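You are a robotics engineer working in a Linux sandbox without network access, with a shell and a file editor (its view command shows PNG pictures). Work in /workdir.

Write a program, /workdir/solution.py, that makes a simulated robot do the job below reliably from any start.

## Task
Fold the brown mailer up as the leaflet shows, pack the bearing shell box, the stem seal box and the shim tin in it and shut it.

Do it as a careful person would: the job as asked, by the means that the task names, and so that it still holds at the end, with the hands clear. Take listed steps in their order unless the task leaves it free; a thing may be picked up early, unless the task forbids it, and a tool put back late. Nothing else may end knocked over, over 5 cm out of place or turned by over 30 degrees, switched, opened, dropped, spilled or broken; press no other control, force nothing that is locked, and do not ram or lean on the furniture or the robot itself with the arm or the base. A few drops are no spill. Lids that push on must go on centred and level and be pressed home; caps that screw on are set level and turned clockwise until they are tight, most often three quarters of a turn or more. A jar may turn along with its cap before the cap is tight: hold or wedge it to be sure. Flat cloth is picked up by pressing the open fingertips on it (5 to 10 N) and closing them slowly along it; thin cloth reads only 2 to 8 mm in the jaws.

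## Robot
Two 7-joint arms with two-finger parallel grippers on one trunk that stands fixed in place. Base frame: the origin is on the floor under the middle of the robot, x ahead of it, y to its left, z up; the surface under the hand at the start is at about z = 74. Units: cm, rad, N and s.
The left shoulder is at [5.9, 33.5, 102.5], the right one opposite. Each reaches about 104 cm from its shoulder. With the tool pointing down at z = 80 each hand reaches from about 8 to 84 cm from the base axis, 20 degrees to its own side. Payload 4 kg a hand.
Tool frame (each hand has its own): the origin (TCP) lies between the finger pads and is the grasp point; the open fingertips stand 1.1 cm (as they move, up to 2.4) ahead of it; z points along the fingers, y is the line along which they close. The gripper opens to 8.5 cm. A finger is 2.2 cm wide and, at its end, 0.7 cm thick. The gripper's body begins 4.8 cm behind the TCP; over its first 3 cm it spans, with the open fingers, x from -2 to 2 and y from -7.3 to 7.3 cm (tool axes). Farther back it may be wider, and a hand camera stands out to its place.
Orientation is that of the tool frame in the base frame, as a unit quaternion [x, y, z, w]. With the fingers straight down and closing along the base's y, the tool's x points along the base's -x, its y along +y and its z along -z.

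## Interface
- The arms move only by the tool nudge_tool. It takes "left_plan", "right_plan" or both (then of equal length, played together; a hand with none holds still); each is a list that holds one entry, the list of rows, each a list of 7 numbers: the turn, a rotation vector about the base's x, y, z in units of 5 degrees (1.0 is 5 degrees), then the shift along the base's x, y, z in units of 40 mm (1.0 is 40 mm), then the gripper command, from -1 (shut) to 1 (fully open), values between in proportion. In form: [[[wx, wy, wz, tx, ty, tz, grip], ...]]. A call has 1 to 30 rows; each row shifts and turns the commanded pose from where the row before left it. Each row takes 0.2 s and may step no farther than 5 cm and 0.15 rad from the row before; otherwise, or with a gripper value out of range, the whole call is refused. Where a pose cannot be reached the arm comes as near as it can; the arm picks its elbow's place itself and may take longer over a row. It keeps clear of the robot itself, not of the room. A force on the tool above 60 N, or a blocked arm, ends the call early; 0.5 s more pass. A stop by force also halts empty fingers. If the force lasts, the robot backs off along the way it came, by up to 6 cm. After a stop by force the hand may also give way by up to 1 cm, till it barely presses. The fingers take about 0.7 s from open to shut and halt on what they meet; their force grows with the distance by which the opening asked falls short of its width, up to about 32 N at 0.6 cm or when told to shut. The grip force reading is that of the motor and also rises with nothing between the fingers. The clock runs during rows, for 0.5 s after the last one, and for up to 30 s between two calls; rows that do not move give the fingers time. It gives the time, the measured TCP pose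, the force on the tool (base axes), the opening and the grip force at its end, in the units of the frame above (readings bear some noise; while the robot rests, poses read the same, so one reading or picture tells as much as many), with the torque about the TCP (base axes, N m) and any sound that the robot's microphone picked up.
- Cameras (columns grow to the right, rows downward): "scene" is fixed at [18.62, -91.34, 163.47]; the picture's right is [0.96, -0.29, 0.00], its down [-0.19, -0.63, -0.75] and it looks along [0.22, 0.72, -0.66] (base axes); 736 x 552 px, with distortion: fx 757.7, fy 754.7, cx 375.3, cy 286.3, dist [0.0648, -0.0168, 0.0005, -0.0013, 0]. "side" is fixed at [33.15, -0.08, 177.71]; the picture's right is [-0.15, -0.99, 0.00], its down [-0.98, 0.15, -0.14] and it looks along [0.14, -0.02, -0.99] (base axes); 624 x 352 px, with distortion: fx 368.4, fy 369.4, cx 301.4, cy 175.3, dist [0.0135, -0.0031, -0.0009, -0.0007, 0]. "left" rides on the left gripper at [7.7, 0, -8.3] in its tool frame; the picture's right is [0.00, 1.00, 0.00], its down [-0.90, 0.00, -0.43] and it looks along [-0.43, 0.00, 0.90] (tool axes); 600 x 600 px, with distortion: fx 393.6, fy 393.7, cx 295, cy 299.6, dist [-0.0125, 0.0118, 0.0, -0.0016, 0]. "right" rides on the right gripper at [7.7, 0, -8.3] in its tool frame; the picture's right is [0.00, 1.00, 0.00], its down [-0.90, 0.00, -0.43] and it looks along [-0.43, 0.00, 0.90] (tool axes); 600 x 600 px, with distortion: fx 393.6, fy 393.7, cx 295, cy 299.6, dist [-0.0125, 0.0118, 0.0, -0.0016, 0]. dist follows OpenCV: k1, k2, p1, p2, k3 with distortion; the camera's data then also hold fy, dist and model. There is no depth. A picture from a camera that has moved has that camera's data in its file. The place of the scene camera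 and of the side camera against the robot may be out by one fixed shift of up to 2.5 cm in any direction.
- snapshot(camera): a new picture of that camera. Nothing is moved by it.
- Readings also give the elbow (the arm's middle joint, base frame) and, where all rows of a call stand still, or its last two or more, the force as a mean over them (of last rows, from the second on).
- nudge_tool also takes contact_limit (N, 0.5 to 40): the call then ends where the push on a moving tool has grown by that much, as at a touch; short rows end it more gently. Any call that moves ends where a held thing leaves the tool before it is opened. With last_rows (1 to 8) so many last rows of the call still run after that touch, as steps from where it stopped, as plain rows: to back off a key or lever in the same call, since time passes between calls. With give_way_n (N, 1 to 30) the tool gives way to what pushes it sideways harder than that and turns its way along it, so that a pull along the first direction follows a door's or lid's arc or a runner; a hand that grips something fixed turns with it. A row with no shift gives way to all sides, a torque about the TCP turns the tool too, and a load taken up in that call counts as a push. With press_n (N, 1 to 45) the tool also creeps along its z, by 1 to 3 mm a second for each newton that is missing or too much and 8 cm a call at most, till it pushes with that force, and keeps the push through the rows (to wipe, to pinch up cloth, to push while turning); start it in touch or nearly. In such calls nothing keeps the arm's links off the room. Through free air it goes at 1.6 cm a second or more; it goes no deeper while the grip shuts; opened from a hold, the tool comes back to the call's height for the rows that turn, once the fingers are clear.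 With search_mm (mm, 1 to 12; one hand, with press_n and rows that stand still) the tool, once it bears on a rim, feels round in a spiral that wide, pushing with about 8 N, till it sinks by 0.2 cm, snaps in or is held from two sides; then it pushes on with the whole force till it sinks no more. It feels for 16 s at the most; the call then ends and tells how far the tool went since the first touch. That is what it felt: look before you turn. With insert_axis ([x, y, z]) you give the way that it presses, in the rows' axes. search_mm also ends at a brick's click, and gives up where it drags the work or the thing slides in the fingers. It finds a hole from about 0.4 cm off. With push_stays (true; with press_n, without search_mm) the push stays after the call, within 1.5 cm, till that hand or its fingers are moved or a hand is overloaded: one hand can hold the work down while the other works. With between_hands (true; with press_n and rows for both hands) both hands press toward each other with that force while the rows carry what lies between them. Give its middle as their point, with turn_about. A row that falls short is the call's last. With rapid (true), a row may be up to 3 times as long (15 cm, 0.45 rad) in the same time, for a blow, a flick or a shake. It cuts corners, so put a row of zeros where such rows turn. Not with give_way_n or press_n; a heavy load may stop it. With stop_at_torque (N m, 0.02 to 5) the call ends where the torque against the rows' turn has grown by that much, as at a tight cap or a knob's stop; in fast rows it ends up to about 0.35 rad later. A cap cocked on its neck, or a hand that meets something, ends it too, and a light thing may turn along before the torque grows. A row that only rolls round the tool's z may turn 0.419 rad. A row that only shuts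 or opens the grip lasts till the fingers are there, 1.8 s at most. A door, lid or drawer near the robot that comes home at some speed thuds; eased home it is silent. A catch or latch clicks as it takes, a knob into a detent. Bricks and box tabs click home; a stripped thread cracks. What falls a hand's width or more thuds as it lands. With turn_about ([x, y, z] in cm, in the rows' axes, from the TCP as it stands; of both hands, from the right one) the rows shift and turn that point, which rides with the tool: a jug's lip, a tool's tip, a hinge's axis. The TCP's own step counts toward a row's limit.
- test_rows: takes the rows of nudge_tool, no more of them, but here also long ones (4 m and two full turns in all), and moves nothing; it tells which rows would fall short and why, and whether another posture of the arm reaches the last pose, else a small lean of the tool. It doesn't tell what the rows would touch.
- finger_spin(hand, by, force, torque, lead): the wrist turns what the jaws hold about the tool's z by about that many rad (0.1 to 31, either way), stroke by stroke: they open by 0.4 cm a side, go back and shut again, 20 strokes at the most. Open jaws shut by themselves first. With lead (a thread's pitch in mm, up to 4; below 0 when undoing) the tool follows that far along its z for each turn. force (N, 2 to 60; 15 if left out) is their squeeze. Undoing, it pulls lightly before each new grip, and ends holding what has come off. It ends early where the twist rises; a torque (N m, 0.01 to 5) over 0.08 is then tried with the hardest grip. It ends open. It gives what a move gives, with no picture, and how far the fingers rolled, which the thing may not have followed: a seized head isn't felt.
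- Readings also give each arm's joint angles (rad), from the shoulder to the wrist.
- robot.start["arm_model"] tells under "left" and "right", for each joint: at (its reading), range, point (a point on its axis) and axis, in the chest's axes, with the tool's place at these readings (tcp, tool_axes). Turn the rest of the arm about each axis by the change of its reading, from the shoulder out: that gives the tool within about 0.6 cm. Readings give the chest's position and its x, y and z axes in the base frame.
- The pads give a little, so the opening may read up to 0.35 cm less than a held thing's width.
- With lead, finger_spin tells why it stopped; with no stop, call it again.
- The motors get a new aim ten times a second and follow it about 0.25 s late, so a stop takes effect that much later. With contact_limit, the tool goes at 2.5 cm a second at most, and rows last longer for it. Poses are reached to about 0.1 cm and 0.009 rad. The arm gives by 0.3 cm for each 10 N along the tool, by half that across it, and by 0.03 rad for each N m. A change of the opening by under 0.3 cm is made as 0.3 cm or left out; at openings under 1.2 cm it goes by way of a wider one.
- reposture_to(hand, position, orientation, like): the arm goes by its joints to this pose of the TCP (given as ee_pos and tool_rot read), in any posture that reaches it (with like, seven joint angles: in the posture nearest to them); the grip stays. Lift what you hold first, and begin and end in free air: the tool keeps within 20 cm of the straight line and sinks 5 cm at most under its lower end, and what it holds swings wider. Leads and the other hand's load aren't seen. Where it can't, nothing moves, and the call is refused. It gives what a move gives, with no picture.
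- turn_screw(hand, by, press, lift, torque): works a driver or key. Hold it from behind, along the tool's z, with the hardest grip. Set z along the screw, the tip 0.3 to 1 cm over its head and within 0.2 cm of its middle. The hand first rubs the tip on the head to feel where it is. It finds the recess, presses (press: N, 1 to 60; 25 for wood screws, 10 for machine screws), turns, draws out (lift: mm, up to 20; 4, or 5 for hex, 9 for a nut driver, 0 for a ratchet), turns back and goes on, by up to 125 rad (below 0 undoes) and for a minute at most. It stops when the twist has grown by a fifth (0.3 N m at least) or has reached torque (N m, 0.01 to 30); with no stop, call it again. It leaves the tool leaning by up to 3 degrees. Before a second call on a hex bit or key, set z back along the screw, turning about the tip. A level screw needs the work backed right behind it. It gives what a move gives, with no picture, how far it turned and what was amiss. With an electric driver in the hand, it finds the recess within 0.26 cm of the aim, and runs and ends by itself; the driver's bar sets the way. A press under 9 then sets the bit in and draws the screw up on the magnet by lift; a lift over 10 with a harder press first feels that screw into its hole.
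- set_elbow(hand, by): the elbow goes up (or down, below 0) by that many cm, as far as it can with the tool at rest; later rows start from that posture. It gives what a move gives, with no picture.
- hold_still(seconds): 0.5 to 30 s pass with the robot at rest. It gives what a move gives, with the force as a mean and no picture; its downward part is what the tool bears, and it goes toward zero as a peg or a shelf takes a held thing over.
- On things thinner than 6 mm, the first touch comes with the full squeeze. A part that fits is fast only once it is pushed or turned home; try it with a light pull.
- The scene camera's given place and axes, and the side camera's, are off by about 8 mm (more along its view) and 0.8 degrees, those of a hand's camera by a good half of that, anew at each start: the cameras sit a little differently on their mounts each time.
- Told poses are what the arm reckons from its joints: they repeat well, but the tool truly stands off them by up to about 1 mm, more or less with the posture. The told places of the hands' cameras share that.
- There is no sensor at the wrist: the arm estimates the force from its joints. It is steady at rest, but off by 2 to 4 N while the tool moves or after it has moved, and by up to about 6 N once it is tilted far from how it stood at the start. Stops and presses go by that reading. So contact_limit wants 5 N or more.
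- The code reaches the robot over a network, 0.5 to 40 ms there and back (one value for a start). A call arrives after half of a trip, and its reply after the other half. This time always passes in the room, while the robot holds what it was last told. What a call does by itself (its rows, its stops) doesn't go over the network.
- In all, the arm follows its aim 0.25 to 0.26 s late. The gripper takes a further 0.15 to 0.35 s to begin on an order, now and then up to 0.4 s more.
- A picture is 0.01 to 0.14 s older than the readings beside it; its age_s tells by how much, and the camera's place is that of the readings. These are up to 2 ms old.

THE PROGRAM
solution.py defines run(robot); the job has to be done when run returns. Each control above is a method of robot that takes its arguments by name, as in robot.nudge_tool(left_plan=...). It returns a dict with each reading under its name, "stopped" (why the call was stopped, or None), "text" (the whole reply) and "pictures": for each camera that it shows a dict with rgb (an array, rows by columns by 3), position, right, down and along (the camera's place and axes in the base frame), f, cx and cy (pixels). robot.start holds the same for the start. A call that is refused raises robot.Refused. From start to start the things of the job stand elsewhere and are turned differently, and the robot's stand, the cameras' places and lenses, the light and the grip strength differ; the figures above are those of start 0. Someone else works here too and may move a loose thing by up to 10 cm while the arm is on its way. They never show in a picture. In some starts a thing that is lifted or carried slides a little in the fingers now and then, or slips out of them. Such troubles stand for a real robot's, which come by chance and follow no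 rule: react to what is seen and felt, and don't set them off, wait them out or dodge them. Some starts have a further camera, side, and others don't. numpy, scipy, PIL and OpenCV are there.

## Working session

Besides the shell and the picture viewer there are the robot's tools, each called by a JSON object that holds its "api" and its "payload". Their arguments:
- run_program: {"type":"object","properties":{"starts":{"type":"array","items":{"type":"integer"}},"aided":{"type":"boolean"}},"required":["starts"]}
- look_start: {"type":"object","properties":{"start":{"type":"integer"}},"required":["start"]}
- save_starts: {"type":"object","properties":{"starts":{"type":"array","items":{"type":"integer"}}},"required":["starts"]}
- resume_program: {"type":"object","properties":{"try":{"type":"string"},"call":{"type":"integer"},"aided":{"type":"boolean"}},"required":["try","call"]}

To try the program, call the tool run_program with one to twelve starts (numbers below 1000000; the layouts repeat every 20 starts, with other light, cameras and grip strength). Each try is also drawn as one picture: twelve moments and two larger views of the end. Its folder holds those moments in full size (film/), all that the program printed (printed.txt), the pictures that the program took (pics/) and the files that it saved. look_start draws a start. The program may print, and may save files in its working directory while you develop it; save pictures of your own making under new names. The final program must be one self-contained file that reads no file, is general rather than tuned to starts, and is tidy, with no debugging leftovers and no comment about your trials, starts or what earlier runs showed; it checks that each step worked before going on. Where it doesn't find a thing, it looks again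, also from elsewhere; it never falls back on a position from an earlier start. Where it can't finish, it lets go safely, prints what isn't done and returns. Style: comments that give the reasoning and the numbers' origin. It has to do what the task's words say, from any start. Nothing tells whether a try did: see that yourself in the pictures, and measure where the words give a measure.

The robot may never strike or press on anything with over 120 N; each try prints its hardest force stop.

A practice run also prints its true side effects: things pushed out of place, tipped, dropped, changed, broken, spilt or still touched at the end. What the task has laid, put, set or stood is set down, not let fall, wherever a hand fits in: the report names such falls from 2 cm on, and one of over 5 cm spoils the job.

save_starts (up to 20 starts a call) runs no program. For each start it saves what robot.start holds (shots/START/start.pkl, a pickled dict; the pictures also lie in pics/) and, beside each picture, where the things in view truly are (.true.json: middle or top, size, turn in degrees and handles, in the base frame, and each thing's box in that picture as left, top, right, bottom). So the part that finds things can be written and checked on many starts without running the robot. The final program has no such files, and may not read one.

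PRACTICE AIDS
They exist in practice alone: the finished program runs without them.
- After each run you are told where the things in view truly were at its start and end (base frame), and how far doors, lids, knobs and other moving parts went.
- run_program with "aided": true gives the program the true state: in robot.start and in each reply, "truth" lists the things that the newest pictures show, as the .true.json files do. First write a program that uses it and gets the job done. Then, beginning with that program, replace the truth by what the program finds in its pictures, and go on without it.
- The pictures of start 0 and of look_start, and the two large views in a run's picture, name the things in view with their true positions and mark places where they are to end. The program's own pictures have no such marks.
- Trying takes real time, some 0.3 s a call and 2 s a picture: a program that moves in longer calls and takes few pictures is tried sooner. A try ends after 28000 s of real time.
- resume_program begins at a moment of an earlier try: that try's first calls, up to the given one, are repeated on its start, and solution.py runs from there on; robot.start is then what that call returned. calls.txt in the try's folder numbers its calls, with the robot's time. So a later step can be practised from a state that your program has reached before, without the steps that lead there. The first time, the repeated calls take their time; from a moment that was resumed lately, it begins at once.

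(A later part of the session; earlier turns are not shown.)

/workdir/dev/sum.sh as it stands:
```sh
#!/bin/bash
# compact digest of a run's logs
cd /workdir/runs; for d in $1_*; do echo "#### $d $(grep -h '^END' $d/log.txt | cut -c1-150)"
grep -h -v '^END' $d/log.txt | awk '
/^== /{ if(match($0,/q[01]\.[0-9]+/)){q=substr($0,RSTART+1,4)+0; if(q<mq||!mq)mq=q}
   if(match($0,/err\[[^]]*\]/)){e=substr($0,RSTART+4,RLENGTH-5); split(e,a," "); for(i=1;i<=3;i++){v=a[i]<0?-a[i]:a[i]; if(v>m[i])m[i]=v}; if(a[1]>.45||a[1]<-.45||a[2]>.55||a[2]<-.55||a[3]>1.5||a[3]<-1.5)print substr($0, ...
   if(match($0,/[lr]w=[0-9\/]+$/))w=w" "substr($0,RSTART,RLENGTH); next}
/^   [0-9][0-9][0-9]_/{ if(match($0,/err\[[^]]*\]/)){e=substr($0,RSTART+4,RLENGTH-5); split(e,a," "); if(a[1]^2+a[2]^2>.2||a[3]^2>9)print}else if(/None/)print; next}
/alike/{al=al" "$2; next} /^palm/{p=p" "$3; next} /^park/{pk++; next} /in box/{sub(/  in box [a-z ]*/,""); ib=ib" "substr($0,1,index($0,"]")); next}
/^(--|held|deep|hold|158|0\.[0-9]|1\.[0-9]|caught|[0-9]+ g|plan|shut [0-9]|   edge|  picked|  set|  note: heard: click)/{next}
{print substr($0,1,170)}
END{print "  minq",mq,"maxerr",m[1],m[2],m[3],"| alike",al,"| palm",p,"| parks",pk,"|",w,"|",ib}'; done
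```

{"api": "run_program", "payload": {"starts": [143,146,147,152,158], "aided": true}}

```text
start 143: the program ran to its end; ended at 40 s after 26 calls; force stops 0; side effects: none; picture: runs/081_start143/film.png
truly, at the start (base frame, cm): brown mailer middle [37.4, 1.9, 74.1], turned -110.0 degrees; bearing shell box middle [55.0, -23.7, 74.8], turned 11.0 degrees; brown mailer inside top [37.8, 1.7, 74.3], turned -110.0 degrees; stem seal box middle [64.7, 39.5, 74.8], turned -2.0 degrees; shim tin middle [42.4, -31.3, 74.8], turned -121.0 degrees; brown mailer left back ear middle [50.7, 10.6, 74.1], turned to 0.0 degrees (shut 90.0, open 0.0); brown mailer left wall top middle [43.4, 18.4, 74.1], turned to 0.0 degrees (shut 90.0, open 0.0); brown mailer left inner wall middle [44.7, 21.9, 74.1], turned to 0.0 degrees (shut 90.0, open 0.0); brown mailer left outer wall middle [42.1, 14.8, 74.1], turned to 0.0 degrees (shut 90.0, open 0.0); brown mailer left lid wing middle [59.4, 6.4, 74.1], turned to 0.0 degrees (shut 90.0, open 0.0); brown mailer left front ear middle [32.9, 17.1, 74.1], turned to -0.0 degrees (shut 90.0, open 0.0); brown mailer back wall middle [46.5, -1.4, 74.1], turned to -0.0 degrees (shut 90.0, open 0.0); brown mailer right back ear middle [41.9, -13.3, 74.1], turned to 0.0 degrees (shut 90.0, open 0.0); brown mailer lid middle [55.3, -4.6, 74.1], turned to -0.0 degrees (shut 90.0, open 0.0); brown mailer right lid wing middle [51.3, -15.7, 74.1], turned to 0.0 degrees (shut 90.0, open 0.0); brown mailer right outer wall middle [32.7, -11.1, 74.1], turned to 0.0 degrees (shut 90.0, open 0.0)
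truly, at the end (base frame, cm): brown mailer middle [37.4, 1.9, 74.1], turned -110.0 degrees; bearing shell box middle [55.0, -23.7, 74.8], turned 11.0 degrees; brown mailer inside top [37.8, 1.7, 74.3], turned -110.0 degrees; stem seal box middle [64.7, 39.5, 74.8], turned -2.0 degrees; shim tin middle [42.4, -31.3, 74.8], turned -121.0 degrees; brown mailer right inner wall middle [30.1, -18.1, 74.1], turned to 0.0 degrees (shut 90.0, open 0.0); brown mailer left front ear middle [32.9, 17.1, 74.1], turned to -0.0 degrees (shut 90.0, open 0.0); brown mailer right wall top middle [31.4, -14.6, 74.1], turned to 0.0 degrees (shut 90.0, open 0.0); brown mailer right back ear middle [41.9, -13.3, 74.1], turned to 0.0 degrees (shut 90.0, open 0.0); brown mailer left wall top middle [43.4, 18.4, 74.1], turned to 0.0 degrees (shut 90.0, open 0.0); brown mailer right outer wall middle [32.7, -11.1, 74.1], turned to 0.0 degrees (shut 90.0, open 0.0); brown mailer left inner wall middle [44.7, 21.9, 74.1], turned to 0.0 degrees (shut 90.0, open 0.0); brown mailer left outer wall middle [42.1, 14.8, 74.1], turned to 0.0 degrees (shut 90.0, open 0.0); brown mailer right lid wing middle [51.3, -15.7, 74.1], turned to 0.0 degrees (shut 90.0, open 0.0); brown mailer right front ear middle [24.2, -6.9, 74.1], turned to -0.0 degrees (shut 90.0, open 0.0); brown mailer front wall middle [28.4, 5.2, 74.1], turned to 0.0 degrees (shut 90.0, open 0.0)
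truly, parts that move: brown mailer left back ear turns from 90 (shut) to 0 (open) degrees: 0 at the start, 0 to 0 on the way, 0 at the end; brown mailer left wall top turns from 90 (shut) to 0 (open) degrees: 0 at the start, 0 to 0 on the way, 0 at the end; brown mailer left inner wall turns from 90 (shut) to 0 (open) degrees: 0 at the start, 0 to 0 on the way, 0 at the end; brown mailer left outer wall turns from 90 (shut) to 0 (open) degrees: 0 at the start, 0 to 0 on the way, 0 at the end; brown mailer left lid wing turns from 90 (shut) to 0 (open) degrees: 0 at the start, 0 to 0 on the way, 0 at the end; brown mailer left front ear turns from 90 (shut) to 0 (open) degrees: -0 at the start, -0 to -0 on the way, -0 at the end; brown mailer back wall turns from 90 (shut) to 0 (open) degrees: -0 at the start, -0 to -0 on the way, -0 at the end; brown mailer right back ear turns from 90 (shut) to 0 (open) degrees: 0 at the start, 0 to 0 on the way, 0 at the end

start 146: the program ran to its end; ended at 31 s after 23 calls; force stops 0; side effects: none; picture: runs/081_start146/film.png
truly, at the start (base frame, cm): brown mailer middle [55.9, 2.5, 74.1], turned -82.0 degrees; bearing shell box middle [64.4, -29.8, 74.8], turned -10.0 degrees; brown mailer inside top [56.3, 2.5, 74.3], turned -82.0 degrees; stem seal box middle [64.0, 29.7, 74.8], turned -70.0 degrees; shim tin middle [53.5, -29.3, 74.8], turned -25.0 degrees; brown mailer right inner wall middle [58.9, -18.6, 74.1], turned to 0.0 degrees (shut 90.0, open 0.0); brown mailer right front ear middle [48.3, -11.5, 74.1], turned to -0.0 degrees (shut 90.0, open 0.0); brown mailer right wall top middle [58.4, -14.9, 74.1], turned to 0.0 degrees (shut 90.0, open 0.0); brown mailer left outer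 wall middle [53.9, 16.1, 74.1], turned to 0.0 degrees (shut 90.0, open 0.0); brown mailer left wall top middle [53.4, 19.9, 74.1], turned to 0.0 degrees (shut 90.0, open 0.0); brown mailer left front ear middle [44.7, 13.8, 74.1], turned to -0.0 degrees (shut 90.0, open 0.0); brown mailer left inner wall middle [52.9, 23.6, 74.1], turned to 0.0 degrees (shut 90.0, open 0.0); brown mailer right outer wall middle [57.9, -11.2, 74.1], turned to 0.0 degrees (shut 90.0, open 0.0); brown mailer left back ear middle [63.4, 16.5, 74.1], turned to 0.0 degrees (shut 90.0, open 0.0); brown mailer front wall middle [46.4, 1.1, 74.1], turned to 0.0 degrees (shut 90.0, open 0.0); brown mailer back wall middle [65.4, 3.9, 74.1], turned to -0.0 degrees (shut 90.0, open 0.0)
truly, at the end (base frame, cm): brown mailer middle [55.9, 2.5, 74.1], turned -82.0 degrees; bearing shell box middle [64.4, -29.8, 74.8], turned -10.0 degrees; brown mailer inside top [56.3, 2.5, 74.3], turned -82.0 degrees; stem seal box middle [64.0, 29.7, 74.8], turned -70.0 degrees; shim tin middle [53.5, -29.3, 74.8], turned -25.0 degrees; brown mailer left inner wall middle [52.9, 23.6, 74.1], turned to 0.0 degrees (shut 90.0, open 0.0); brown mailer left wall top middle [53.4, 19.9, 74.1], turned to 0.0 degrees (shut 90.0, open 0.0); brown mailer right front ear middle [48.3, -11.5, 74.1], turned to -0.0 degrees (shut 90.0, open 0.0); brown mailer left outer wall middle [53.9, 16.1, 74.1], turned to 0.0 degrees (shut 90.0, open 0.0); brown mailer right inner wall middle [58.9, -18.6, 74.1], turned to 0.0 degrees (shut 90.0, open 0.0); brown mailer right wall top middle [58.4, -14.9, 74.1], turned to 0.0 degrees (shut 90.0, open 0.0); brown mailer left front ear middle [44.7, 13.8, 74.1], turned to -0.0 degrees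 (shut 90.0, open 0.0); brown mailer right outer wall middle [57.9, -11.2, 74.1], turned to 0.0 degrees (shut 90.0, open 0.0); brown mailer left back ear middle [63.4, 16.5, 74.1], turned to 0.0 degrees (shut 90.0, open 0.0); brown mailer front wall middle [46.4, 1.1, 74.1], turned to 0.0 degrees (shut 90.0, open 0.0); brown mailer right back ear middle [67.1, -8.8, 74.1], turned to 0.0 degrees (shut 90.0, open 0.0)
truly, parts that move: brown mailer right inner wall turns from 90 (shut) to 0 (open) degrees: 0 at the start, 0 to 0 on the way, 0 at the end; brown mailer right front ear turns from 90 (shut) to 0 (open) degrees: -0 at the start, -0 to -0 on the way, -0 at the end; brown mailer right wall top turns from 90 (shut) to 0 (open) degrees: 0 at the start, 0 to 0 on the way, 0 at the end; brown mailer left outer wall turns from 90 (shut) to 0 (open) degrees: 0 at the start, 0 to 0 on the way, 0 at the end; brown mailer left wall top turns from 90 (shut) to 0 (open) degrees: 0 at the start, 0 to 0 on the way, 0 at the end; brown mailer left front ear turns from 90 (shut) to 0 (open) degrees: -0 at the start, -0 to -0 on the way, -0 at the end; brown mailer left inner wall turns from 90 (shut) to 0 (open) degrees: 0 at the start, 0 to 0 on the way, 0 at the end; brown mailer right outer wall turns from 90 (shut) to 0 (open) degrees: 0 at the start, 0 to 0 on the way, 0 at the end

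start 147: the program ran to its end; ended at 30 s after 23 calls; force stops 0; side effects: none; picture: runs/081_start147/film.png
truly, at the start (base frame, cm): brown mailer middle [46.7, 0.1, 74.1], turned -76.0 degrees; bearing shell box middle [42.5, -25.7, 74.8], turned -50.0 degrees; brown mailer inside top [47.1, 0.2, 74.3], turned -76.0 degrees; stem seal box middle [49.0, 31.6, 74.8], turned 85.0 degrees; shim tin middle [61.2, -24.1, 74.8], turned -19.0 degrees; brown mailer right inner wall middle [51.8, -20.6, 74.1], turned to 0.0 degrees (shut 90.0, open 0.0); brown mailer right wall top middle [50.9, -17.0, 74.1], turned to 0.0 degrees (shut 90.0, open 0.0); brown mailer right outer wall middle [50.0, -13.3, 74.1], turned to 0.0 degrees (shut 90.0, open 0.0); brown mailer right front ear middle [40.5, -14.5, 74.1], turned to -0.0 degrees (shut 90.0, open 0.0); brown mailer right back ear middle [58.9, -10.0, 74.1], turned to 0.0 degrees (shut 90.0, open 0.0); brown mailer left back ear middle [52.8, 14.8, 74.1], turned to 0.0 degrees (shut 90.0, open 0.0); brown mailer left wall top middle [42.4, 17.2, 74.1], turned to 0.0 degrees (shut 90.0, open 0.0); brown mailer left inner wall middle [41.5, 20.8, 74.1], turned to 0.0 degrees (shut 90.0, open 0.0); brown mailer left outer wall middle [43.3, 13.5, 74.1], turned to 0.0 degrees (shut 90.0, open 0.0); brown mailer left lid wing middle [62.4, 16.2, 74.1], turned to 0.0 degrees (shut 90.0, open 0.0); brown mailer right lid wing middle [68.0, -6.7, 74.1], turned to 0.0 degrees (shut 90.0, open 0.0)
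truly, at the end (base frame, cm): brown mailer middle [46.7, 0.1, 74.1], turned -76.0 degrees; bearing shell box middle [42.5, -25.7, 74.8], turned -50.0 degrees; brown mailer inside top [47.1, 0.2, 74.3], turned -76.0 degrees; stem seal box middle [49.0, 31.6, 74.8], turned 85.0 degrees; shim tin middle [61.2, -24.1, 74.8], turned -19.0 degrees; brown mailer left inner wall middle [41.5, 20.8, 74.1], turned to 0.0 degrees (shut 90.0, open 0.0); brown mailer left wall top middle [42.4, 17.2, 74.1], turned to 0.0 degrees (shut 90.0, open 0.0); brown mailer right front ear middle [40.5, -14.5, 74.1], turned to -0.0 degrees (shut 90.0, open 0.0); brown mailer left outer wall middle [43.3, 13.5, 74.1], turned to 0.0 degrees (shut 90.0, open 0.0); brown mailer right wall top middle [50.9, -17.0, 74.1], turned to 0.0 degrees (shut 90.0, open 0.0); brown mailer right inner wall middle [51.8, -20.6, 74.1], turned to 0.0 degrees (shut 90.0, open 0.0); brown mailer right outer wall middle [50.0, -13.3, 74.1], turned to 0.0 degrees (shut 90.0, open 0.0); brown mailer left front ear middle [34.4, 10.2, 74.1], turned to -0.0 degrees (shut 90.0, open 0.0); brown mailer left back ear middle [52.8, 14.8, 74.1], turned to 0.0 degrees (shut 90.0, open 0.0); brown mailer front wall middle [37.4, -2.2, 74.1], turned to 0.0 degrees (shut 90.0, open 0.0); brown mailer right back ear middle [58.9, -10.0, 74.1], turned to 0.0 degrees (shut 90.0, open 0.0)
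truly, parts that move: brown mailer right inner wall turns from 90 (shut) to 0 (open) degrees: 0 at the start, 0 to 0 on the way, 0 at the end; brown mailer right wall top turns from 90 (shut) to 0 (open) degrees: 0 at the start, 0 to 0 on the way, 0 at the end; brown mailer right outer wall turns from 90 (shut) to 0 (open) degrees: 0 at the start, 0 to 0 on the way, 0 at the end; brown mailer right front ear turns from 90 (shut) to 0 (open) degrees: -0 at the start, -0 to -0 on the way, -0 at the end; brown mailer right back ear turns from 90 (shut) to 0 (open) degrees: 0 at the start, 0 to 0 on the way, 0 at the end; brown mailer left back ear turns from 90 (shut) to 0 (open) degrees: 0 at the start, 0 to 0 on the way, 0 at the end; brown mailer left wall top turns from 90 (shut) to 0 (open) degrees: 0 at the start, 0 to 0 on the way, 0 at the end; brown mailer left inner wall turns from 90 (shut) to 0 (open) degrees: 0 at the start, 0 to 0 on the way, 0 at the end

start 152: the program ran to its end; ended at 46 s after 23 calls; force stops 0; side effects: none; picture: runs/081_start152/film.png
truly, at the start (base frame, cm): brown mailer middle [44.9, -22.4, 74.1], turned -97.0 degrees; bearing shell box middle [54.2, -45.9, 74.8], turned -30.0 degrees; brown mailer inside top [45.3, -22.4, 74.3], turned -97.0 degrees; stem seal box middle [58.2, 20.9, 74.8], turned 17.0 degrees; shim tin middle [63.5, -44.2, 74.8], turned 5.0 degrees; brown mailer left front ear middle [37.2, -8.5, 74.1], turned to -0.0 degrees (shut 90.0, open 0.0); brown mailer left inner wall middle [47.6, -1.2, 74.1], turned to 0.0 degrees (shut 90.0, open 0.0); brown mailer left wall top middle [47.2, -4.9, 74.1], turned to 0.0 degrees (shut 90.0, open 0.0); brown mailer right inner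 wall middle [42.2, -43.5, 74.1], turned to 0.0 degrees (shut 90.0, open 0.0); brown mailer right wall top middle [42.7, -39.8, 74.1], turned to 0.0 degrees (shut 90.0, open 0.0); brown mailer left outer wall middle [46.7, -8.7, 74.1], turned to 0.0 degrees (shut 90.0, open 0.0); brown mailer right outer wall middle [43.2, -36.1, 74.1], turned to 0.0 degrees (shut 90.0, open 0.0); brown mailer right back ear middle [52.7, -36.2, 74.1], turned to 0.0 degrees (shut 90.0, open 0.0); brown mailer right front ear middle [33.9, -33.8, 74.1], turned to -0.0 degrees (shut 90.0, open 0.0); brown mailer front wall middle [35.4, -21.2, 74.1], turned to 0.0 degrees (shut 90.0, open 0.0); brown mailer left back ear middle [55.9, -10.9, 74.1], turned to 0.0 degrees (shut 90.0, open 0.0)
truly, at the end (base frame, cm): brown mailer middle [44.9, -22.4, 74.1], turned -97.0 degrees; bearing shell box middle [54.2, -45.9, 74.8], turned -30.0 degrees; brown mailer inside top [45.3, -22.4, 74.3], turned -97.0 degrees; stem seal box middle [58.2, 20.9, 74.8], turned 17.0 degrees; shim tin middle [63.5, -44.2, 74.8], turned 5.0 degrees; brown mailer right inner wall middle [42.2, -43.5, 74.1], turned to 0.0 degrees (shut 90.0, open 0.0); brown mailer right wall top middle [42.7, -39.8, 74.1], turned to 0.0 degrees (shut 90.0, open 0.0); brown mailer left front ear middle [37.2, -8.5, 74.1], turned to -0.0 degrees (shut 90.0, open 0.0); brown mailer right outer wall middle [43.2, -36.1, 74.1], turned to 0.0 degrees (shut 90.0, open 0.0); brown mailer left inner wall middle [47.6, -1.2, 74.1], turned to 0.0 degrees (shut 90.0, open 0.0); brown mailer left wall top middle [47.2, -4.9, 74.1], turned to 0.0 degrees (shut 90.0, open 0.0); brown mailer right front ear middle [33.9, -33.8, 74.1],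 turned to -0.0 degrees (shut 90.0, open 0.0); brown mailer left outer wall middle [46.7, -8.7, 74.1], turned to 0.0 degrees (shut 90.0, open 0.0); brown mailer right back ear middle [52.7, -36.2, 74.1], turned to 0.0 degrees (shut 90.0, open 0.0); brown mailer front wall middle [35.4, -21.2, 74.1], turned to 0.0 degrees (shut 90.0, open 0.0); brown mailer left back ear middle [55.9, -10.9, 74.1], turned to 0.0 degrees (shut 90.0, open 0.0)
truly, parts that move: brown mailer left front ear turns from 90 (shut) to 0 (open) degrees: -0 at the start, -0 to -0 on the way, -0 at the end; brown mailer left inner wall turns from 90 (shut) to 0 (open) degrees: 0 at the start, 0 to 0 on the way, 0 at the end; brown mailer left wall top turns from 90 (shut) to 0 (open) degrees: 0 at the start, 0 to 0 on the way, 0 at the end; brown mailer right inner wall turns from 90 (shut) to 0 (open) degrees: 0 at the start, 0 to 0 on the way, 0 at the end; brown mailer right wall top turns from 90 (shut) to 0 (open) degrees: 0 at the start, 0 to 0 on the way, 0 at the end; brown mailer left outer wall turns from 90 (shut) to 0 (open) degrees: 0 at the start, 0 to 0 on the way, 0 at the end; brown mailer right outer wall turns from 90 (shut) to 0 (open) degrees: 0 at the start, 0 to 0 on the way, 0 at the end; brown mailer right back ear turns from 90 (shut) to 0 (open) degrees: 0 at the start, 0 to 0 on the way, 0 at the end

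start 158: the program ran to its end; ended at 45 s after 26 calls; force stops 0; side effects: none; picture: runs/081_start158/film.png
truly, at the start (base frame, cm): brown mailer middle [41.6, -7.9, 74.1], turned -65.0 degrees; bearing shell box middle [46.1, -35.5, 74.8], turned 16.0 degrees; brown mailer inside top [41.9, -7.7, 74.3], turned -65.0 degrees; stem seal box middle [35.7, 26.4, 74.8], turned -37.0 degrees; shim tin middle [60.5, -27.4, 74.8], turned 150.0 degrees; brown mailer left back ear middle [44.6, 7.7, 74.1], turned to 0.0 degrees (shut 90.0, open 0.0); brown mailer back wall middle [50.3, -3.8, 74.1], turned to -0.0 degrees (shut 90.0, open 0.0); brown mailer left outer wall middle [35.6, 4.5, 74.1], turned to 0.0 degrees (shut 90.0, open 0.0); brown mailer left lid wing middle [53.7, 10.9, 74.1], turned to 0.0 degrees (shut 90.0, open 0.0); brown mailer left wall top middle [34.0, 8.0, 74.1], turned to 0.0 degrees (shut 90.0, open 0.0); brown mailer lid middle [58.8, 0.3, 74.1], turned to -0.0 degrees (shut 90.0, open 0.0); brown mailer left inner wall middle [32.4, 11.3, 74.1], turned to 0.0 degrees (shut 90.0, open 0.0); brown mailer left front ear middle [27.5, -0.5, 74.1], turned to -0.0 degrees (shut 90.0, open 0.0); brown mailer front wall middle [32.9, -12.0, 74.1], turned to 0.0 degrees (shut 90.0, open 0.0); brown mailer tuck flap middle [67.0, 4.2, 74.1], turned to -0.0 degrees (shut 90.0, open 0.0); brown mailer right back ear middle [55.6, -15.4, 74.1], turned to 0.0 degrees (shut 90.0, open 0.0)
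truly, at the end (base frame, cm): brown mailer middle [41.6, -7.9, 74.1], turned -65.0 degrees; bearing shell box middle [46.1, -35.5, 74.8], turned 16.0 degrees; brown mailer inside top [41.9, -7.7, 74.3], turned -65.0 degrees; stem seal box middle [35.7, 26.4, 74.8], turned -37.0 degrees; shim tin middle [60.5, -27.4, 74.8], turned 150.0 degrees; brown mailer left inner wall middle [32.4, 11.3, 74.1], turned to 0.0 degrees (shut 90.0, open 0.0); brown mailer left wall top middle [34.0, 8.0, 74.1], turned to 0.0 degrees (shut 90.0, open 0.0); brown mailer right front ear middle [38.5, -23.5, 74.1], turned to -0.0 degrees (shut 90.0, open 0.0); brown mailer left outer wall middle [35.6, 4.5, 74.1], turned to 0.0 degrees (shut 90.0, open 0.0); brown mailer left back ear middle [44.6, 7.7, 74.1], turned to 0.0 degrees (shut 90.0, open 0.0); brown mailer right wall top middle [49.1, -23.8, 74.1], turned to 0.0 degrees (shut 90.0, open 0.0); brown mailer right outer wall middle [47.5, -20.4, 74.1], turned to 0.0 degrees (shut 90.0, open 0.0); brown mailer right inner wall middle [50.7, -27.2, 74.1], turned to 0.0 degrees (shut 90.0, open 0.0); brown mailer left front ear middle [27.5, -0.5, 74.1], turned to -0.0 degrees (shut 90.0, open 0.0); brown mailer front wall middle [32.9, -12.0, 74.1], turned to 0.0 degrees (shut 90.0, open 0.0); brown mailer left lid wing middle [53.7, 10.9, 74.1], turned to 0.0 degrees (shut 90.0, open 0.0)
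truly, parts that move: brown mailer left back ear turns from 90 (shut) to 0 (open) degrees: 0 at the start, 0 to 0 on the way, 0 at the end; brown mailer back wall turns from 90 (shut) to 0 (open) degrees: -0 at the start, -0 to -0 on the way, -0 at the end; brown mailer left outer wall turns from 90 (shut) to 0 (open) degrees: 0 at the start, 0 to 0 on the way, 0 at the end; brown mailer left lid wing turns from 90 (shut) to 0 (open) degrees: 0 at the start, 0 to 0 on the way, 0 at the end; brown mailer left wall top turns from 90 (shut) to 0 (open) degrees: 0 at the start, 0 to 0 on the way, 0 at the end; brown mailer lid turns from 90 (shut) to 0 (open) degrees: -0 at the start, -0 to -0 on the way, -0 at the end; brown mailer left inner wall turns from 90 (shut) to 0 (open) degrees: 0 at the start, 0 to 0 on the way, 0 at the end; brown mailer left front ear turns from 90 (shut) to 0 (open) degrees: -0 at the start, -0 to -0 on the way, -0 at the end
```

```bash
cd /workdir; dev/sum.sh 081 | sed 's/^While \([a-z]*\) .*: INJ /@\1:/' | awk '/^@/{printf "%s ",$0; next}{print}' | cut -c1-420
```

```text
#### 081_start143 
@finding:survey:873.  or not all(item.at for item in self.items):
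           ~~~~~~~~~~~~~~~^^
  File "solution.py", line 674, in calibrate
    D.seen(self, fit.views, share, 'calibrate', {})
    ~~~~~~^^^^^^^^^^^^^^^^^^^^^^^^^^^^^^^^^^^^^^^^^
  File "solution.py", line 1612, in seen
    t,k=s.merged(len(views)); s.fresh=t; st=S.state() if state is None else state
        ~~~~~~~~^^^^^^^^^^^^
  File "solution.py", line 1610, in merged
    return t,s.new[-n]
             ~~~~~^^^^
IndexError: list index out of range

  minq  maxerr    | alike  | palm  | parks  |  | 
#### 081_start146 
@finding:lookouts:860.  or not all(item.at for item in self.items):
           ~~~~~~~~~~~~~~~^^
  File "solution.py", line 674, in calibrate
    D.seen(self, fit.views, share, 'calibrate', {})
    ~~~~~~^^^^^^^^^^^^^^^^^^^^^^^^^^^^^^^^^^^^^^^^^
  File "solution.py", line 1612, in seen
    t,k=s.merged(len(views)); s.fresh=t; st=S.state() if state is None else state
        ~~~~~~~~^^^^^^^^^^^^
  File "solution.py", line 1610, in merged
    return t,s.new[-n]
             ~~~~~^^^^
IndexError: list index out of range

  minq  maxerr    | alike  | palm  | parks  |  | 
#### 081_start147 
@finding:lookouts:860.  or not all(item.at for item in self.items):
           ~~~~~~~~~~~~~~~^^
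  File "solution.py", line 674, in calibrate
    D.seen(self, fit.views, share, 'calibrate', {})
    ~~~~~~^^^^^^^^^^^^^^^^^^^^^^^^^^^^^^^^^^^^^^^^^
  File "solution.py", line 1612, in seen
    t,k=s.merged(len(views)); s.fresh=t; st=S.state() if state is None else state
        ~~~~~~~~^^^^^^^^^^^^
  File "solution.py", line 1610, in merged
    return t,s.new[-n]
             ~~~~~^^^^
IndexError: list index out of range

  minq  maxerr    | alike  | palm  | parks  |  | 
#### 081_start152 
@finding:lookouts:860.  or not all(item.at for item in self.items):
           ~~~~~~~~~~~~~~~^^
  File "solution.py", line 674, in calibrate
    D.seen(self, fit.views, share, 'calibrate', {})
    ~~~~~~^^^^^^^^^^^^^^^^^^^^^^^^^^^^^^^^^^^^^^^^^
  File "solution.py", line 1612, in seen
    t,k=s.merged(len(views)); s.fresh=t; st=S.state() if state is None else state
        ~~~~~~~~^^^^^^^^^^^^
  File "solution.py", line 1610, in merged
    return t,s.new[-n]
             ~~~~~^^^^
IndexError: list index out of range

  minq  maxerr    | alike  | palm  | parks  |  | 
#### 081_start158 
@finding:survey:873.  or not all(item.at for item in self.items):
           ~~~~~~~~~~~~~~~^^
  File "solution.py", line 674, in calibrate
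    D.seen(self, fit.views, share, 'calibrate', {})
    ~~~~~~^^^^^^^^^^^^^^^^^^^^^^^^^^^^^^^^^^^^^^^^^
  File "solution.py", line 1612, in seen
    t,k=s.merged(len(views)); s.fresh=t; st=S.state() if state is None else state
        ~~~~~~~~^^^^^^^^^^^^
  File "solution.py", line 1610, in merged
    return t,s.new[-n]
             ~~~~~^^^^
IndexError: list index out of range

  minq  maxerr    | alike  | palm  | parks  |  | 
```

```bash
cd /workdir; ls; ls src dev; wc -l src/*; cat src/z_dev.py; cat dev/fuzz.py; cat dev/mk.sh dev/final.sh dev/sum.sh
```

```text
__pycache__
dev
pics
runs
shots
solution.py
src
start0
dev:
a.png
b.png
b_sight_stub.py
c_job_v1.py
c_job_v2.py
c_job_v3.py
c_job_v4.py
c_job_v5.py
c_job_v6.py
c_job_v7.py
common.py
dry.py
edge.py
final.sh
fuzz.py
grip.py
kin.py
lay.py
lib0.py
lib1.py
log.sh
mk.sh
off.py
ortho.py
scenes0.png
scenes1.png
sh2.py
sheet.py
src_v8
st.py
sum.sh
summ.py
t1.py
top.py
top2.py

src:
a_motion.py
b_sight.py
c_job.py
z_dev.py
  272 src/a_motion.py
  469 src/b_sight.py
  799 src/c_job.py
  118 src/z_dev.py
 1658 total

# ---------------------------------------------------------------- dev aids
import pickle
np.set_printoptions(precision=2,suppress=True,linewidth=200)
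SHORT={'front wall':'F','back wall':'B','lid':'Lid','tuck flap':'T','left front ear':'lfe','right front ear':'rfe','left back ear':'lbe','right back ear':'rbe',
 'left outer wall':'lo','right outer wall':'ro','left wall top':'lt','right wall top':'rt','left inner wall':'li','right inner wall':'ri','left lid wing':'lw','right lid wing':'rw'}
LONG={'F':'front','B':'back','Lid':'lid','T':'flap',**{h[0]+k:h+' '+v for h in ('left','right') for k,v in (('fe','front ear'),('be','back ear'),('o','outer'),('t','top'),('i','inner'),('w','wing'))}}
class Dev:
    def __init__(s,robot):
        s.r=robot; s.chunk=30; s.fr=None; s.only=None; s.calls=-1; s.pics={}; s.th={}; s.fresh={}; s.last=robot.start; s.start=robot.start; s.Refused=robot.Refused; s.new=[]; s.sight=None; s.states={}; s.job=None; s.keep(robot.start)
    def keep(s,r):
        s.calls+=1; t=r.get('truth') or []
        if isinstance(t,dict): t=t['things']
        s.fresh={x['name']:x for x in t}; s.th.update(s.fresh); s.last={**s.last,**r}
        for l in r['text'].split('\n'):
            if not l.startswith(('time_s','left_','right_','chest','truth','left joints allow','right joints allow','stops so far','taken')) and 'as much as was asked' not in l and 'left the tool' not in l and r is not s.start:
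                print('  note:',l[:230])
        for h in ('left','right'):
            if r.get(h+'_elbow',[0,0,99])[2]<85: print('  LOW ELBOW',h,r[h+'_elbow'])
        return r
    def __getattr__(s,n):
        f=getattr(s.r,n)
        return lambda **kw: s.keep(f(**kw))
    def snap(s,n,c): s.pics[n]=s.snapshot(camera=c)['pictures'][c]; s.pics[n]['truth']=s.fresh; s.pics[n]['gap']=s.last.get(c+'_finger_gap')
    def ang(s):
        a={SHORT[k[13:]]:v['now'] for k,v in s.fresh.items() if 'now' in v}; m=s.fresh.get('brown mailer')
        if m and m['tilt']<2:
            f=Frame(m['centre'][0],m['centre'][1],m['yaw']+90)
            w=[s.where(n) for n in('left lid wing','right lid wing')]
            if 'B' not in a and w[0] is not None and w[1] is not None and abs(a.get('Lid',0))<3:
                p=f.local((w[0]+w[1])/2); a['b']=np.degrees(np.arctan2(p[2]-.15,p[0]-6.15))
        for n,k in (('left back ear','B'),('right back ear','B'),('left front ear','F'),('right front ear','F')):
            t=s.fresh.get('brown mailer '+n)
            if t and k not in a and m and m['tilt']<2:
                ax=np.array(t['axis']); ax=ax*np.sign(ax[2]); ax=ax@turn(Z,m['yaw']+90)
                a[k]=np.degrees(np.arctan2(ax[2],ax[0]*(1 if k=='B' else -1))); a.pop('b',None)
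        return a
    def frame(s):
        m=s.th['brown mailer']; a=m['yaw']+90
        for n,sg in (('front wall',1),('back wall',1),('left outer wall',0),('right outer wall',0)):
            t=s.fresh.get('brown mailer '+n)
            if t:
                b=np.degrees(np.arctan2(t['axis'][1],t['axis'][0])); b=(b-a+45)%90-45+a; a=(a+b)/2; break
        return Frame(m['centre'][0],m['centre'][1],a)
    def show(s,tag,fr=None,only=None):
        m=s.fresh.get('brown mailer'); w=''
        if m: w='%s %.0f t%s'%(np.array(m['centre'])-[0,0,74] if fr is None else fr.local(m['centre']),m['yaw']+90-(fr.yaw if fr else 0),m['tilt'])
        print(tag,'t=%.0f'%s.last['time_s'],w,' '.join('%s=%.0f'%(k,v) for k,v in sorted(s.ang().items()) if abs(v)>=1.5 and (not s.only or k in s.only)),
              '| L',np.round(s.last['left_ft_force']).astype(int),'R',np.round(s.last['right_ft_force']).astype(int))
    def step(s,arms,plans):
        if s.chunk<30:
            h=list(plans)[0]; s.show('  %s g%.2f/%.2f'%(s.fr.local(arms.aim[h].tip).round(1),arms.gap(h),arms.aim[h].gap),s.fr)
    def watch(s,fr,n=30): s.fr=fr; s.chunk=n
    def where(s,n):
        t=s.fresh.get('brown mailer '+n); return None if t is None else np.array(t['centre'])
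    def mark(s,t):
        print('--',t,'c%d'%s.calls,'#%d'%([x[0] for x in s.job.steps()]+[t]).index(t)); s.states[s.calls]=dump(s.job); pickle.dump(s.states,open('states.pkl','wb'))
    def snapshot(s,camera):
        import sys
        r=s.keep(s.r.snapshot(camera=camera)); p=r['pictures'][camera]; f=sys._getframe(1); names=[]
        while f: names.append(f.f_code.co_name); j=f.f_locals.get('self'); s.sight=j if type(j).__name__=='Sight' else s.sight; f=f.f_back
        who=[n for n in names if n in('survey','find','in_hand','spot','press_floor','take_front','back_off','front_wall','back_wall','square_up','ears','raise_side','roll_side','pack','lid_flaps','shut_lid','resume')]+['x']
        who=who[1] if who[0]=='spot' and who[1]=='find' else who[0]; a=s.sight.arms
        k='%03d_%s_%s'%(len(s.pics),who,camera[0]); s.new=s.new[-7:]+[k]
        s.pics[k]=dict(p,truth=s.fresh,call=s.calls,hands={h:(a.measured(h).tip,a.measured(h).axes,a.gap(h)) for h in NAME})
        return r
    def merged(s,n):
        t={}
        for k in s.new[-n:]: t.update(s.pics[k]['truth'])
        return t,s.new[-n]
    def seen(s,S,views,share,what,expected,state=None):
        t,k=s.merged(len(views)); s.fresh=t; st=S.state() if state is None else state
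        for q in s.new[-len(views):]: s.pics[q].update(state=st,expected=dict(expected),mounts={h:m.copy() for h,m in S.mounts.items()},whites=S.whites)
        est=dict(zip(S.blank.creases,st[3:])); SH={v:q for q,v in LONG.items()}; a=s.ang() if t else {}; err=''
        if 'brown mailer' in t: f=s.frame(); err='err%s'%(st[:3]-np.r_[f.origin[:2],f.yaw]).round(1)
        ang=' '.join('%s=%.0f%s'%(SH[c],v,'/%.0f'%a[SH[c]] if SH[c] in a else '') for c,v in est.items() if c in expected or abs(a.get(SH[c],v)-v)>8)
        print('==',k,'c%d t%.0f'%(s.calls,s.last['time_s']),st[:3].round(1),err,'q%.2f'%share,ang)
        if what=='calibrate': print('   edge %.1f'%S.edge,*['%s %s'%(i.paint,i.at and np.r_[i.at.origin[:2],i.at.yaw].round(1)) for i in S.items])
    def spotted(s,S,views,item,at,what='spot'):
        t,k=s.merged(len(views)); t=t.get(item.name)
        for q in s.new[-len(views):]: s.pics[q].update(item=item.name,at=at and np.r_[at.origin[:2],at.yaw,at.origin[2]],mounts={h:m.copy() for h,m in S.mounts.items()},whites=S.whites)
        e='' if not(t and at) else 'err%s z%.1f t%s'%(np.r_[at.origin[:2]-t['centre'][:2],0 if item.round else (at.yaw-t['yaw']+90)%180-90].round(1),t['centre'][2]-74-item.size[2]/2,t['tilt'])
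        print('  ',k,item.paint,at and np.r_[at.origin[:2],at.yaw].round(1),e)
    def save(s): pickle.dump(s.pics,open('probe.pkl','wb'))
def plain(v):
    if isinstance(v,Frame): return ('Frame',*map(float,v.origin[:2]),float(v.yaw),float(v.origin[2]))
    if isinstance(v,Item): return ('Item',v.name)
    if isinstance(v,list): return [plain(x) for x in v]
    return v
def dump(j):
    import copy
    S=j.sight
    return copy.deepcopy(dict(job={k:plain(v) for k,v in vars(j).items() if k not in('arms','sight','items','holder') and not callable(v) or isinstance(v,Frame)},
        sight={k:plain(v) for k,v in vars(S).items() if k not in('robot','arms','blank','items','fit','gathered')},
        items=[{k:plain(getattr(i,k)) for k in('at','slot')} for i in j.items],gaps={h:j.arms.aim[h].gap for h in NAME}))
def load(j,d):
    def full(v):
        if isinstance(v,tuple) and v and isinstance(v[0],str): return Frame(*v[1:]) if v[0]=='Frame' else [i for i in j.items if i.name==v[1]][0]
        return [full(x) for x in v] if isinstance(v,list) else v
    for o,k in((j,d['job']),(j.sight,d['sight']),*zip(j.items,d['items'])):
        for n,v in k.items(): setattr(o,n,full(v))
    for h in NAME: j.arms.aim[h].gap=d['gaps'][h]
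def resume(j):
    import base64,zlib
    load(j,pickle.loads(zlib.decompress(base64.b85decode(STATE))))
def run(robot):
    global D
    import sys,traceback
    out=sys.stdout; sys.stdout=open('log.txt','w',buffering=1)
    D=Dev(robot)
    try: D.job=Job(D); test(D.job)
    except Failed as e: print('FAILED',e); D.show('at fail')
    except Exception: print(traceback.format_exc()[-500:])
    finally:
        sys.stdout.close(); sys.stdout=out; D.save()
        print(''.join([l[:150] for l in open('log.txt') if 'joints' not in l][-1:]))
EDGES={(41,2,-15):30,(55,-7,3):45,(49,-10,9):35,(37,2,-20):25,(53,-15,21):40,(55,-3,-9):40,(56,2,8):40,(47,0,14):30,(49,3,2):30,(47,0,15.2):35,(38,-15,15):25,(42,-12,21):30,(45,-22,-7):30,(56,7,-9):40,(46,-3,-9):35,(54,0,-27):40,(49,6,34):35,(47,-8,-19):35,(42,-8,25):25,(45,-11,12):35}
def edge(j): return EDGES[min(EDGES,key=lambda k:np.linalg.norm(np.r_[j.box.origin[:2],j.box.yaw]-k))]
def test(j):
    import random,sys
    rng=random.Random(int(1000*abs(D.start['left_ee_pos'][0]*D.start['right_ee_pos'][1]))+SEED)
    N=[4,10,10,10,11,17,9,17,17,13,13,23,20,14,14,12,20,14,12]; names=[s[0] for s in j.steps()]
    st={'left':None}; mv=Arms.move; att=Job.attempt; la=Job.latch
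    def move(a,*p,**k):
        r=mv(a,*p,**k)
        if st['left'] is not None:
            st['left']-=1; f=sys._getframe(1); w=[]
            while f: w.append(f.f_code.co_name); f=f.f_back
            if st['left']<=0 and 'roll_in' not in w:
                st['left']=None; f=sys._getframe(1)
                while f.f_code.co_name in('go','grip','take','clear','look','carry','press'): f=f.f_back
                raise Failed('INJ %s:%d'%(f.f_code.co_name,f.f_lineno))
        return r
    def attempt(s,what,step,least):
        st['left']=rng.randint(1,N[names.index(what)])
        if 'lid' in what: st['left']=rng.randint(4,9)
        return att(s,what,step,least)
    Arms.move=move; Job.attempt=attempt
    j.do(); D.show('END')
#!/bin/bash
cd /workdir; cat src/a_*.py src/b_*.py src/c_*.py src/z_dev.py - 2>/dev/null > solution.py; python3 -m py_compile solution.py
#!/bin/bash
# builds the finished program, without the debugging lines
cd /workdir; cat src/a_motion.py src/b_sight.py src/c_job.py | grep -v '#D' | grep -v '^ *D\.' > solution.py; python3 -m py_compile solution.py; grep -n '\bD\.' solution.py; awk 'length>120{print FILENAME": "FNR" "length}' solution.py; wc -l solution.py
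#!/bin/bash
# compact digest of a run's logs
cd /workdir/runs; for d in $1_*; do echo "#### $d $(grep -h '^END' $d/log.txt | cut -c1-150)"
grep -h -v '^END' $d/log.txt | awk '
/^== /{ if(match($0,/q[01]\.[0-9]+/)){q=substr($0,RSTART+1,4)+0; if(q<mq||!mq)mq=q}
   if(match($0,/err\[[^]]*\]/)){e=substr($0,RSTART+4,RLENGTH-5); split(e,a," "); for(i=1;i<=3;i++){v=a[i]<0?-a[i]:a[i]; if(v>m[i])m[i]=v}; if(a[1]>.45||a[1]<-.45||a[2]>.55||a[2]<-.55||a[3]>1.5||a[3]<-1.5)print substr($0,1,150)}
   if(match($0,/[lr]w=[0-9\/]+$/))w=w" "substr($0,RSTART,RLENGTH); next}
/^   [0-9][0-9][0-9]_/{ if(match($0,/err\[[^]]*\]/)){e=substr($0,RSTART+4,RLENGTH-5); split(e,a," "); if(a[1]^2+a[2]^2>.2||a[3]^2>9)print}else if(/None/)print; next}
/alike/{al=al" "$2; next} /^palm/{p=p" "$3; next} /^park/{pk++; next} /in box/{sub(/  in box [a-z ]*/,""); ib=ib" "substr($0,1,index($0,"]")); next}
/^(--|held|deep|hold|158|0\.[0-9]|1\.[0-9]|caught|[0-9]+ g|plan|shut [0-9]|   edge|  picked|  set|  note: heard: click)/{next}
{print substr($0,1,170)}
END{print "  minq",mq,"maxerr",m[1],m[2],m[3],"| alike",al,"| palm",p,"| parks",pk,"|",w,"|",ib}'; done
```

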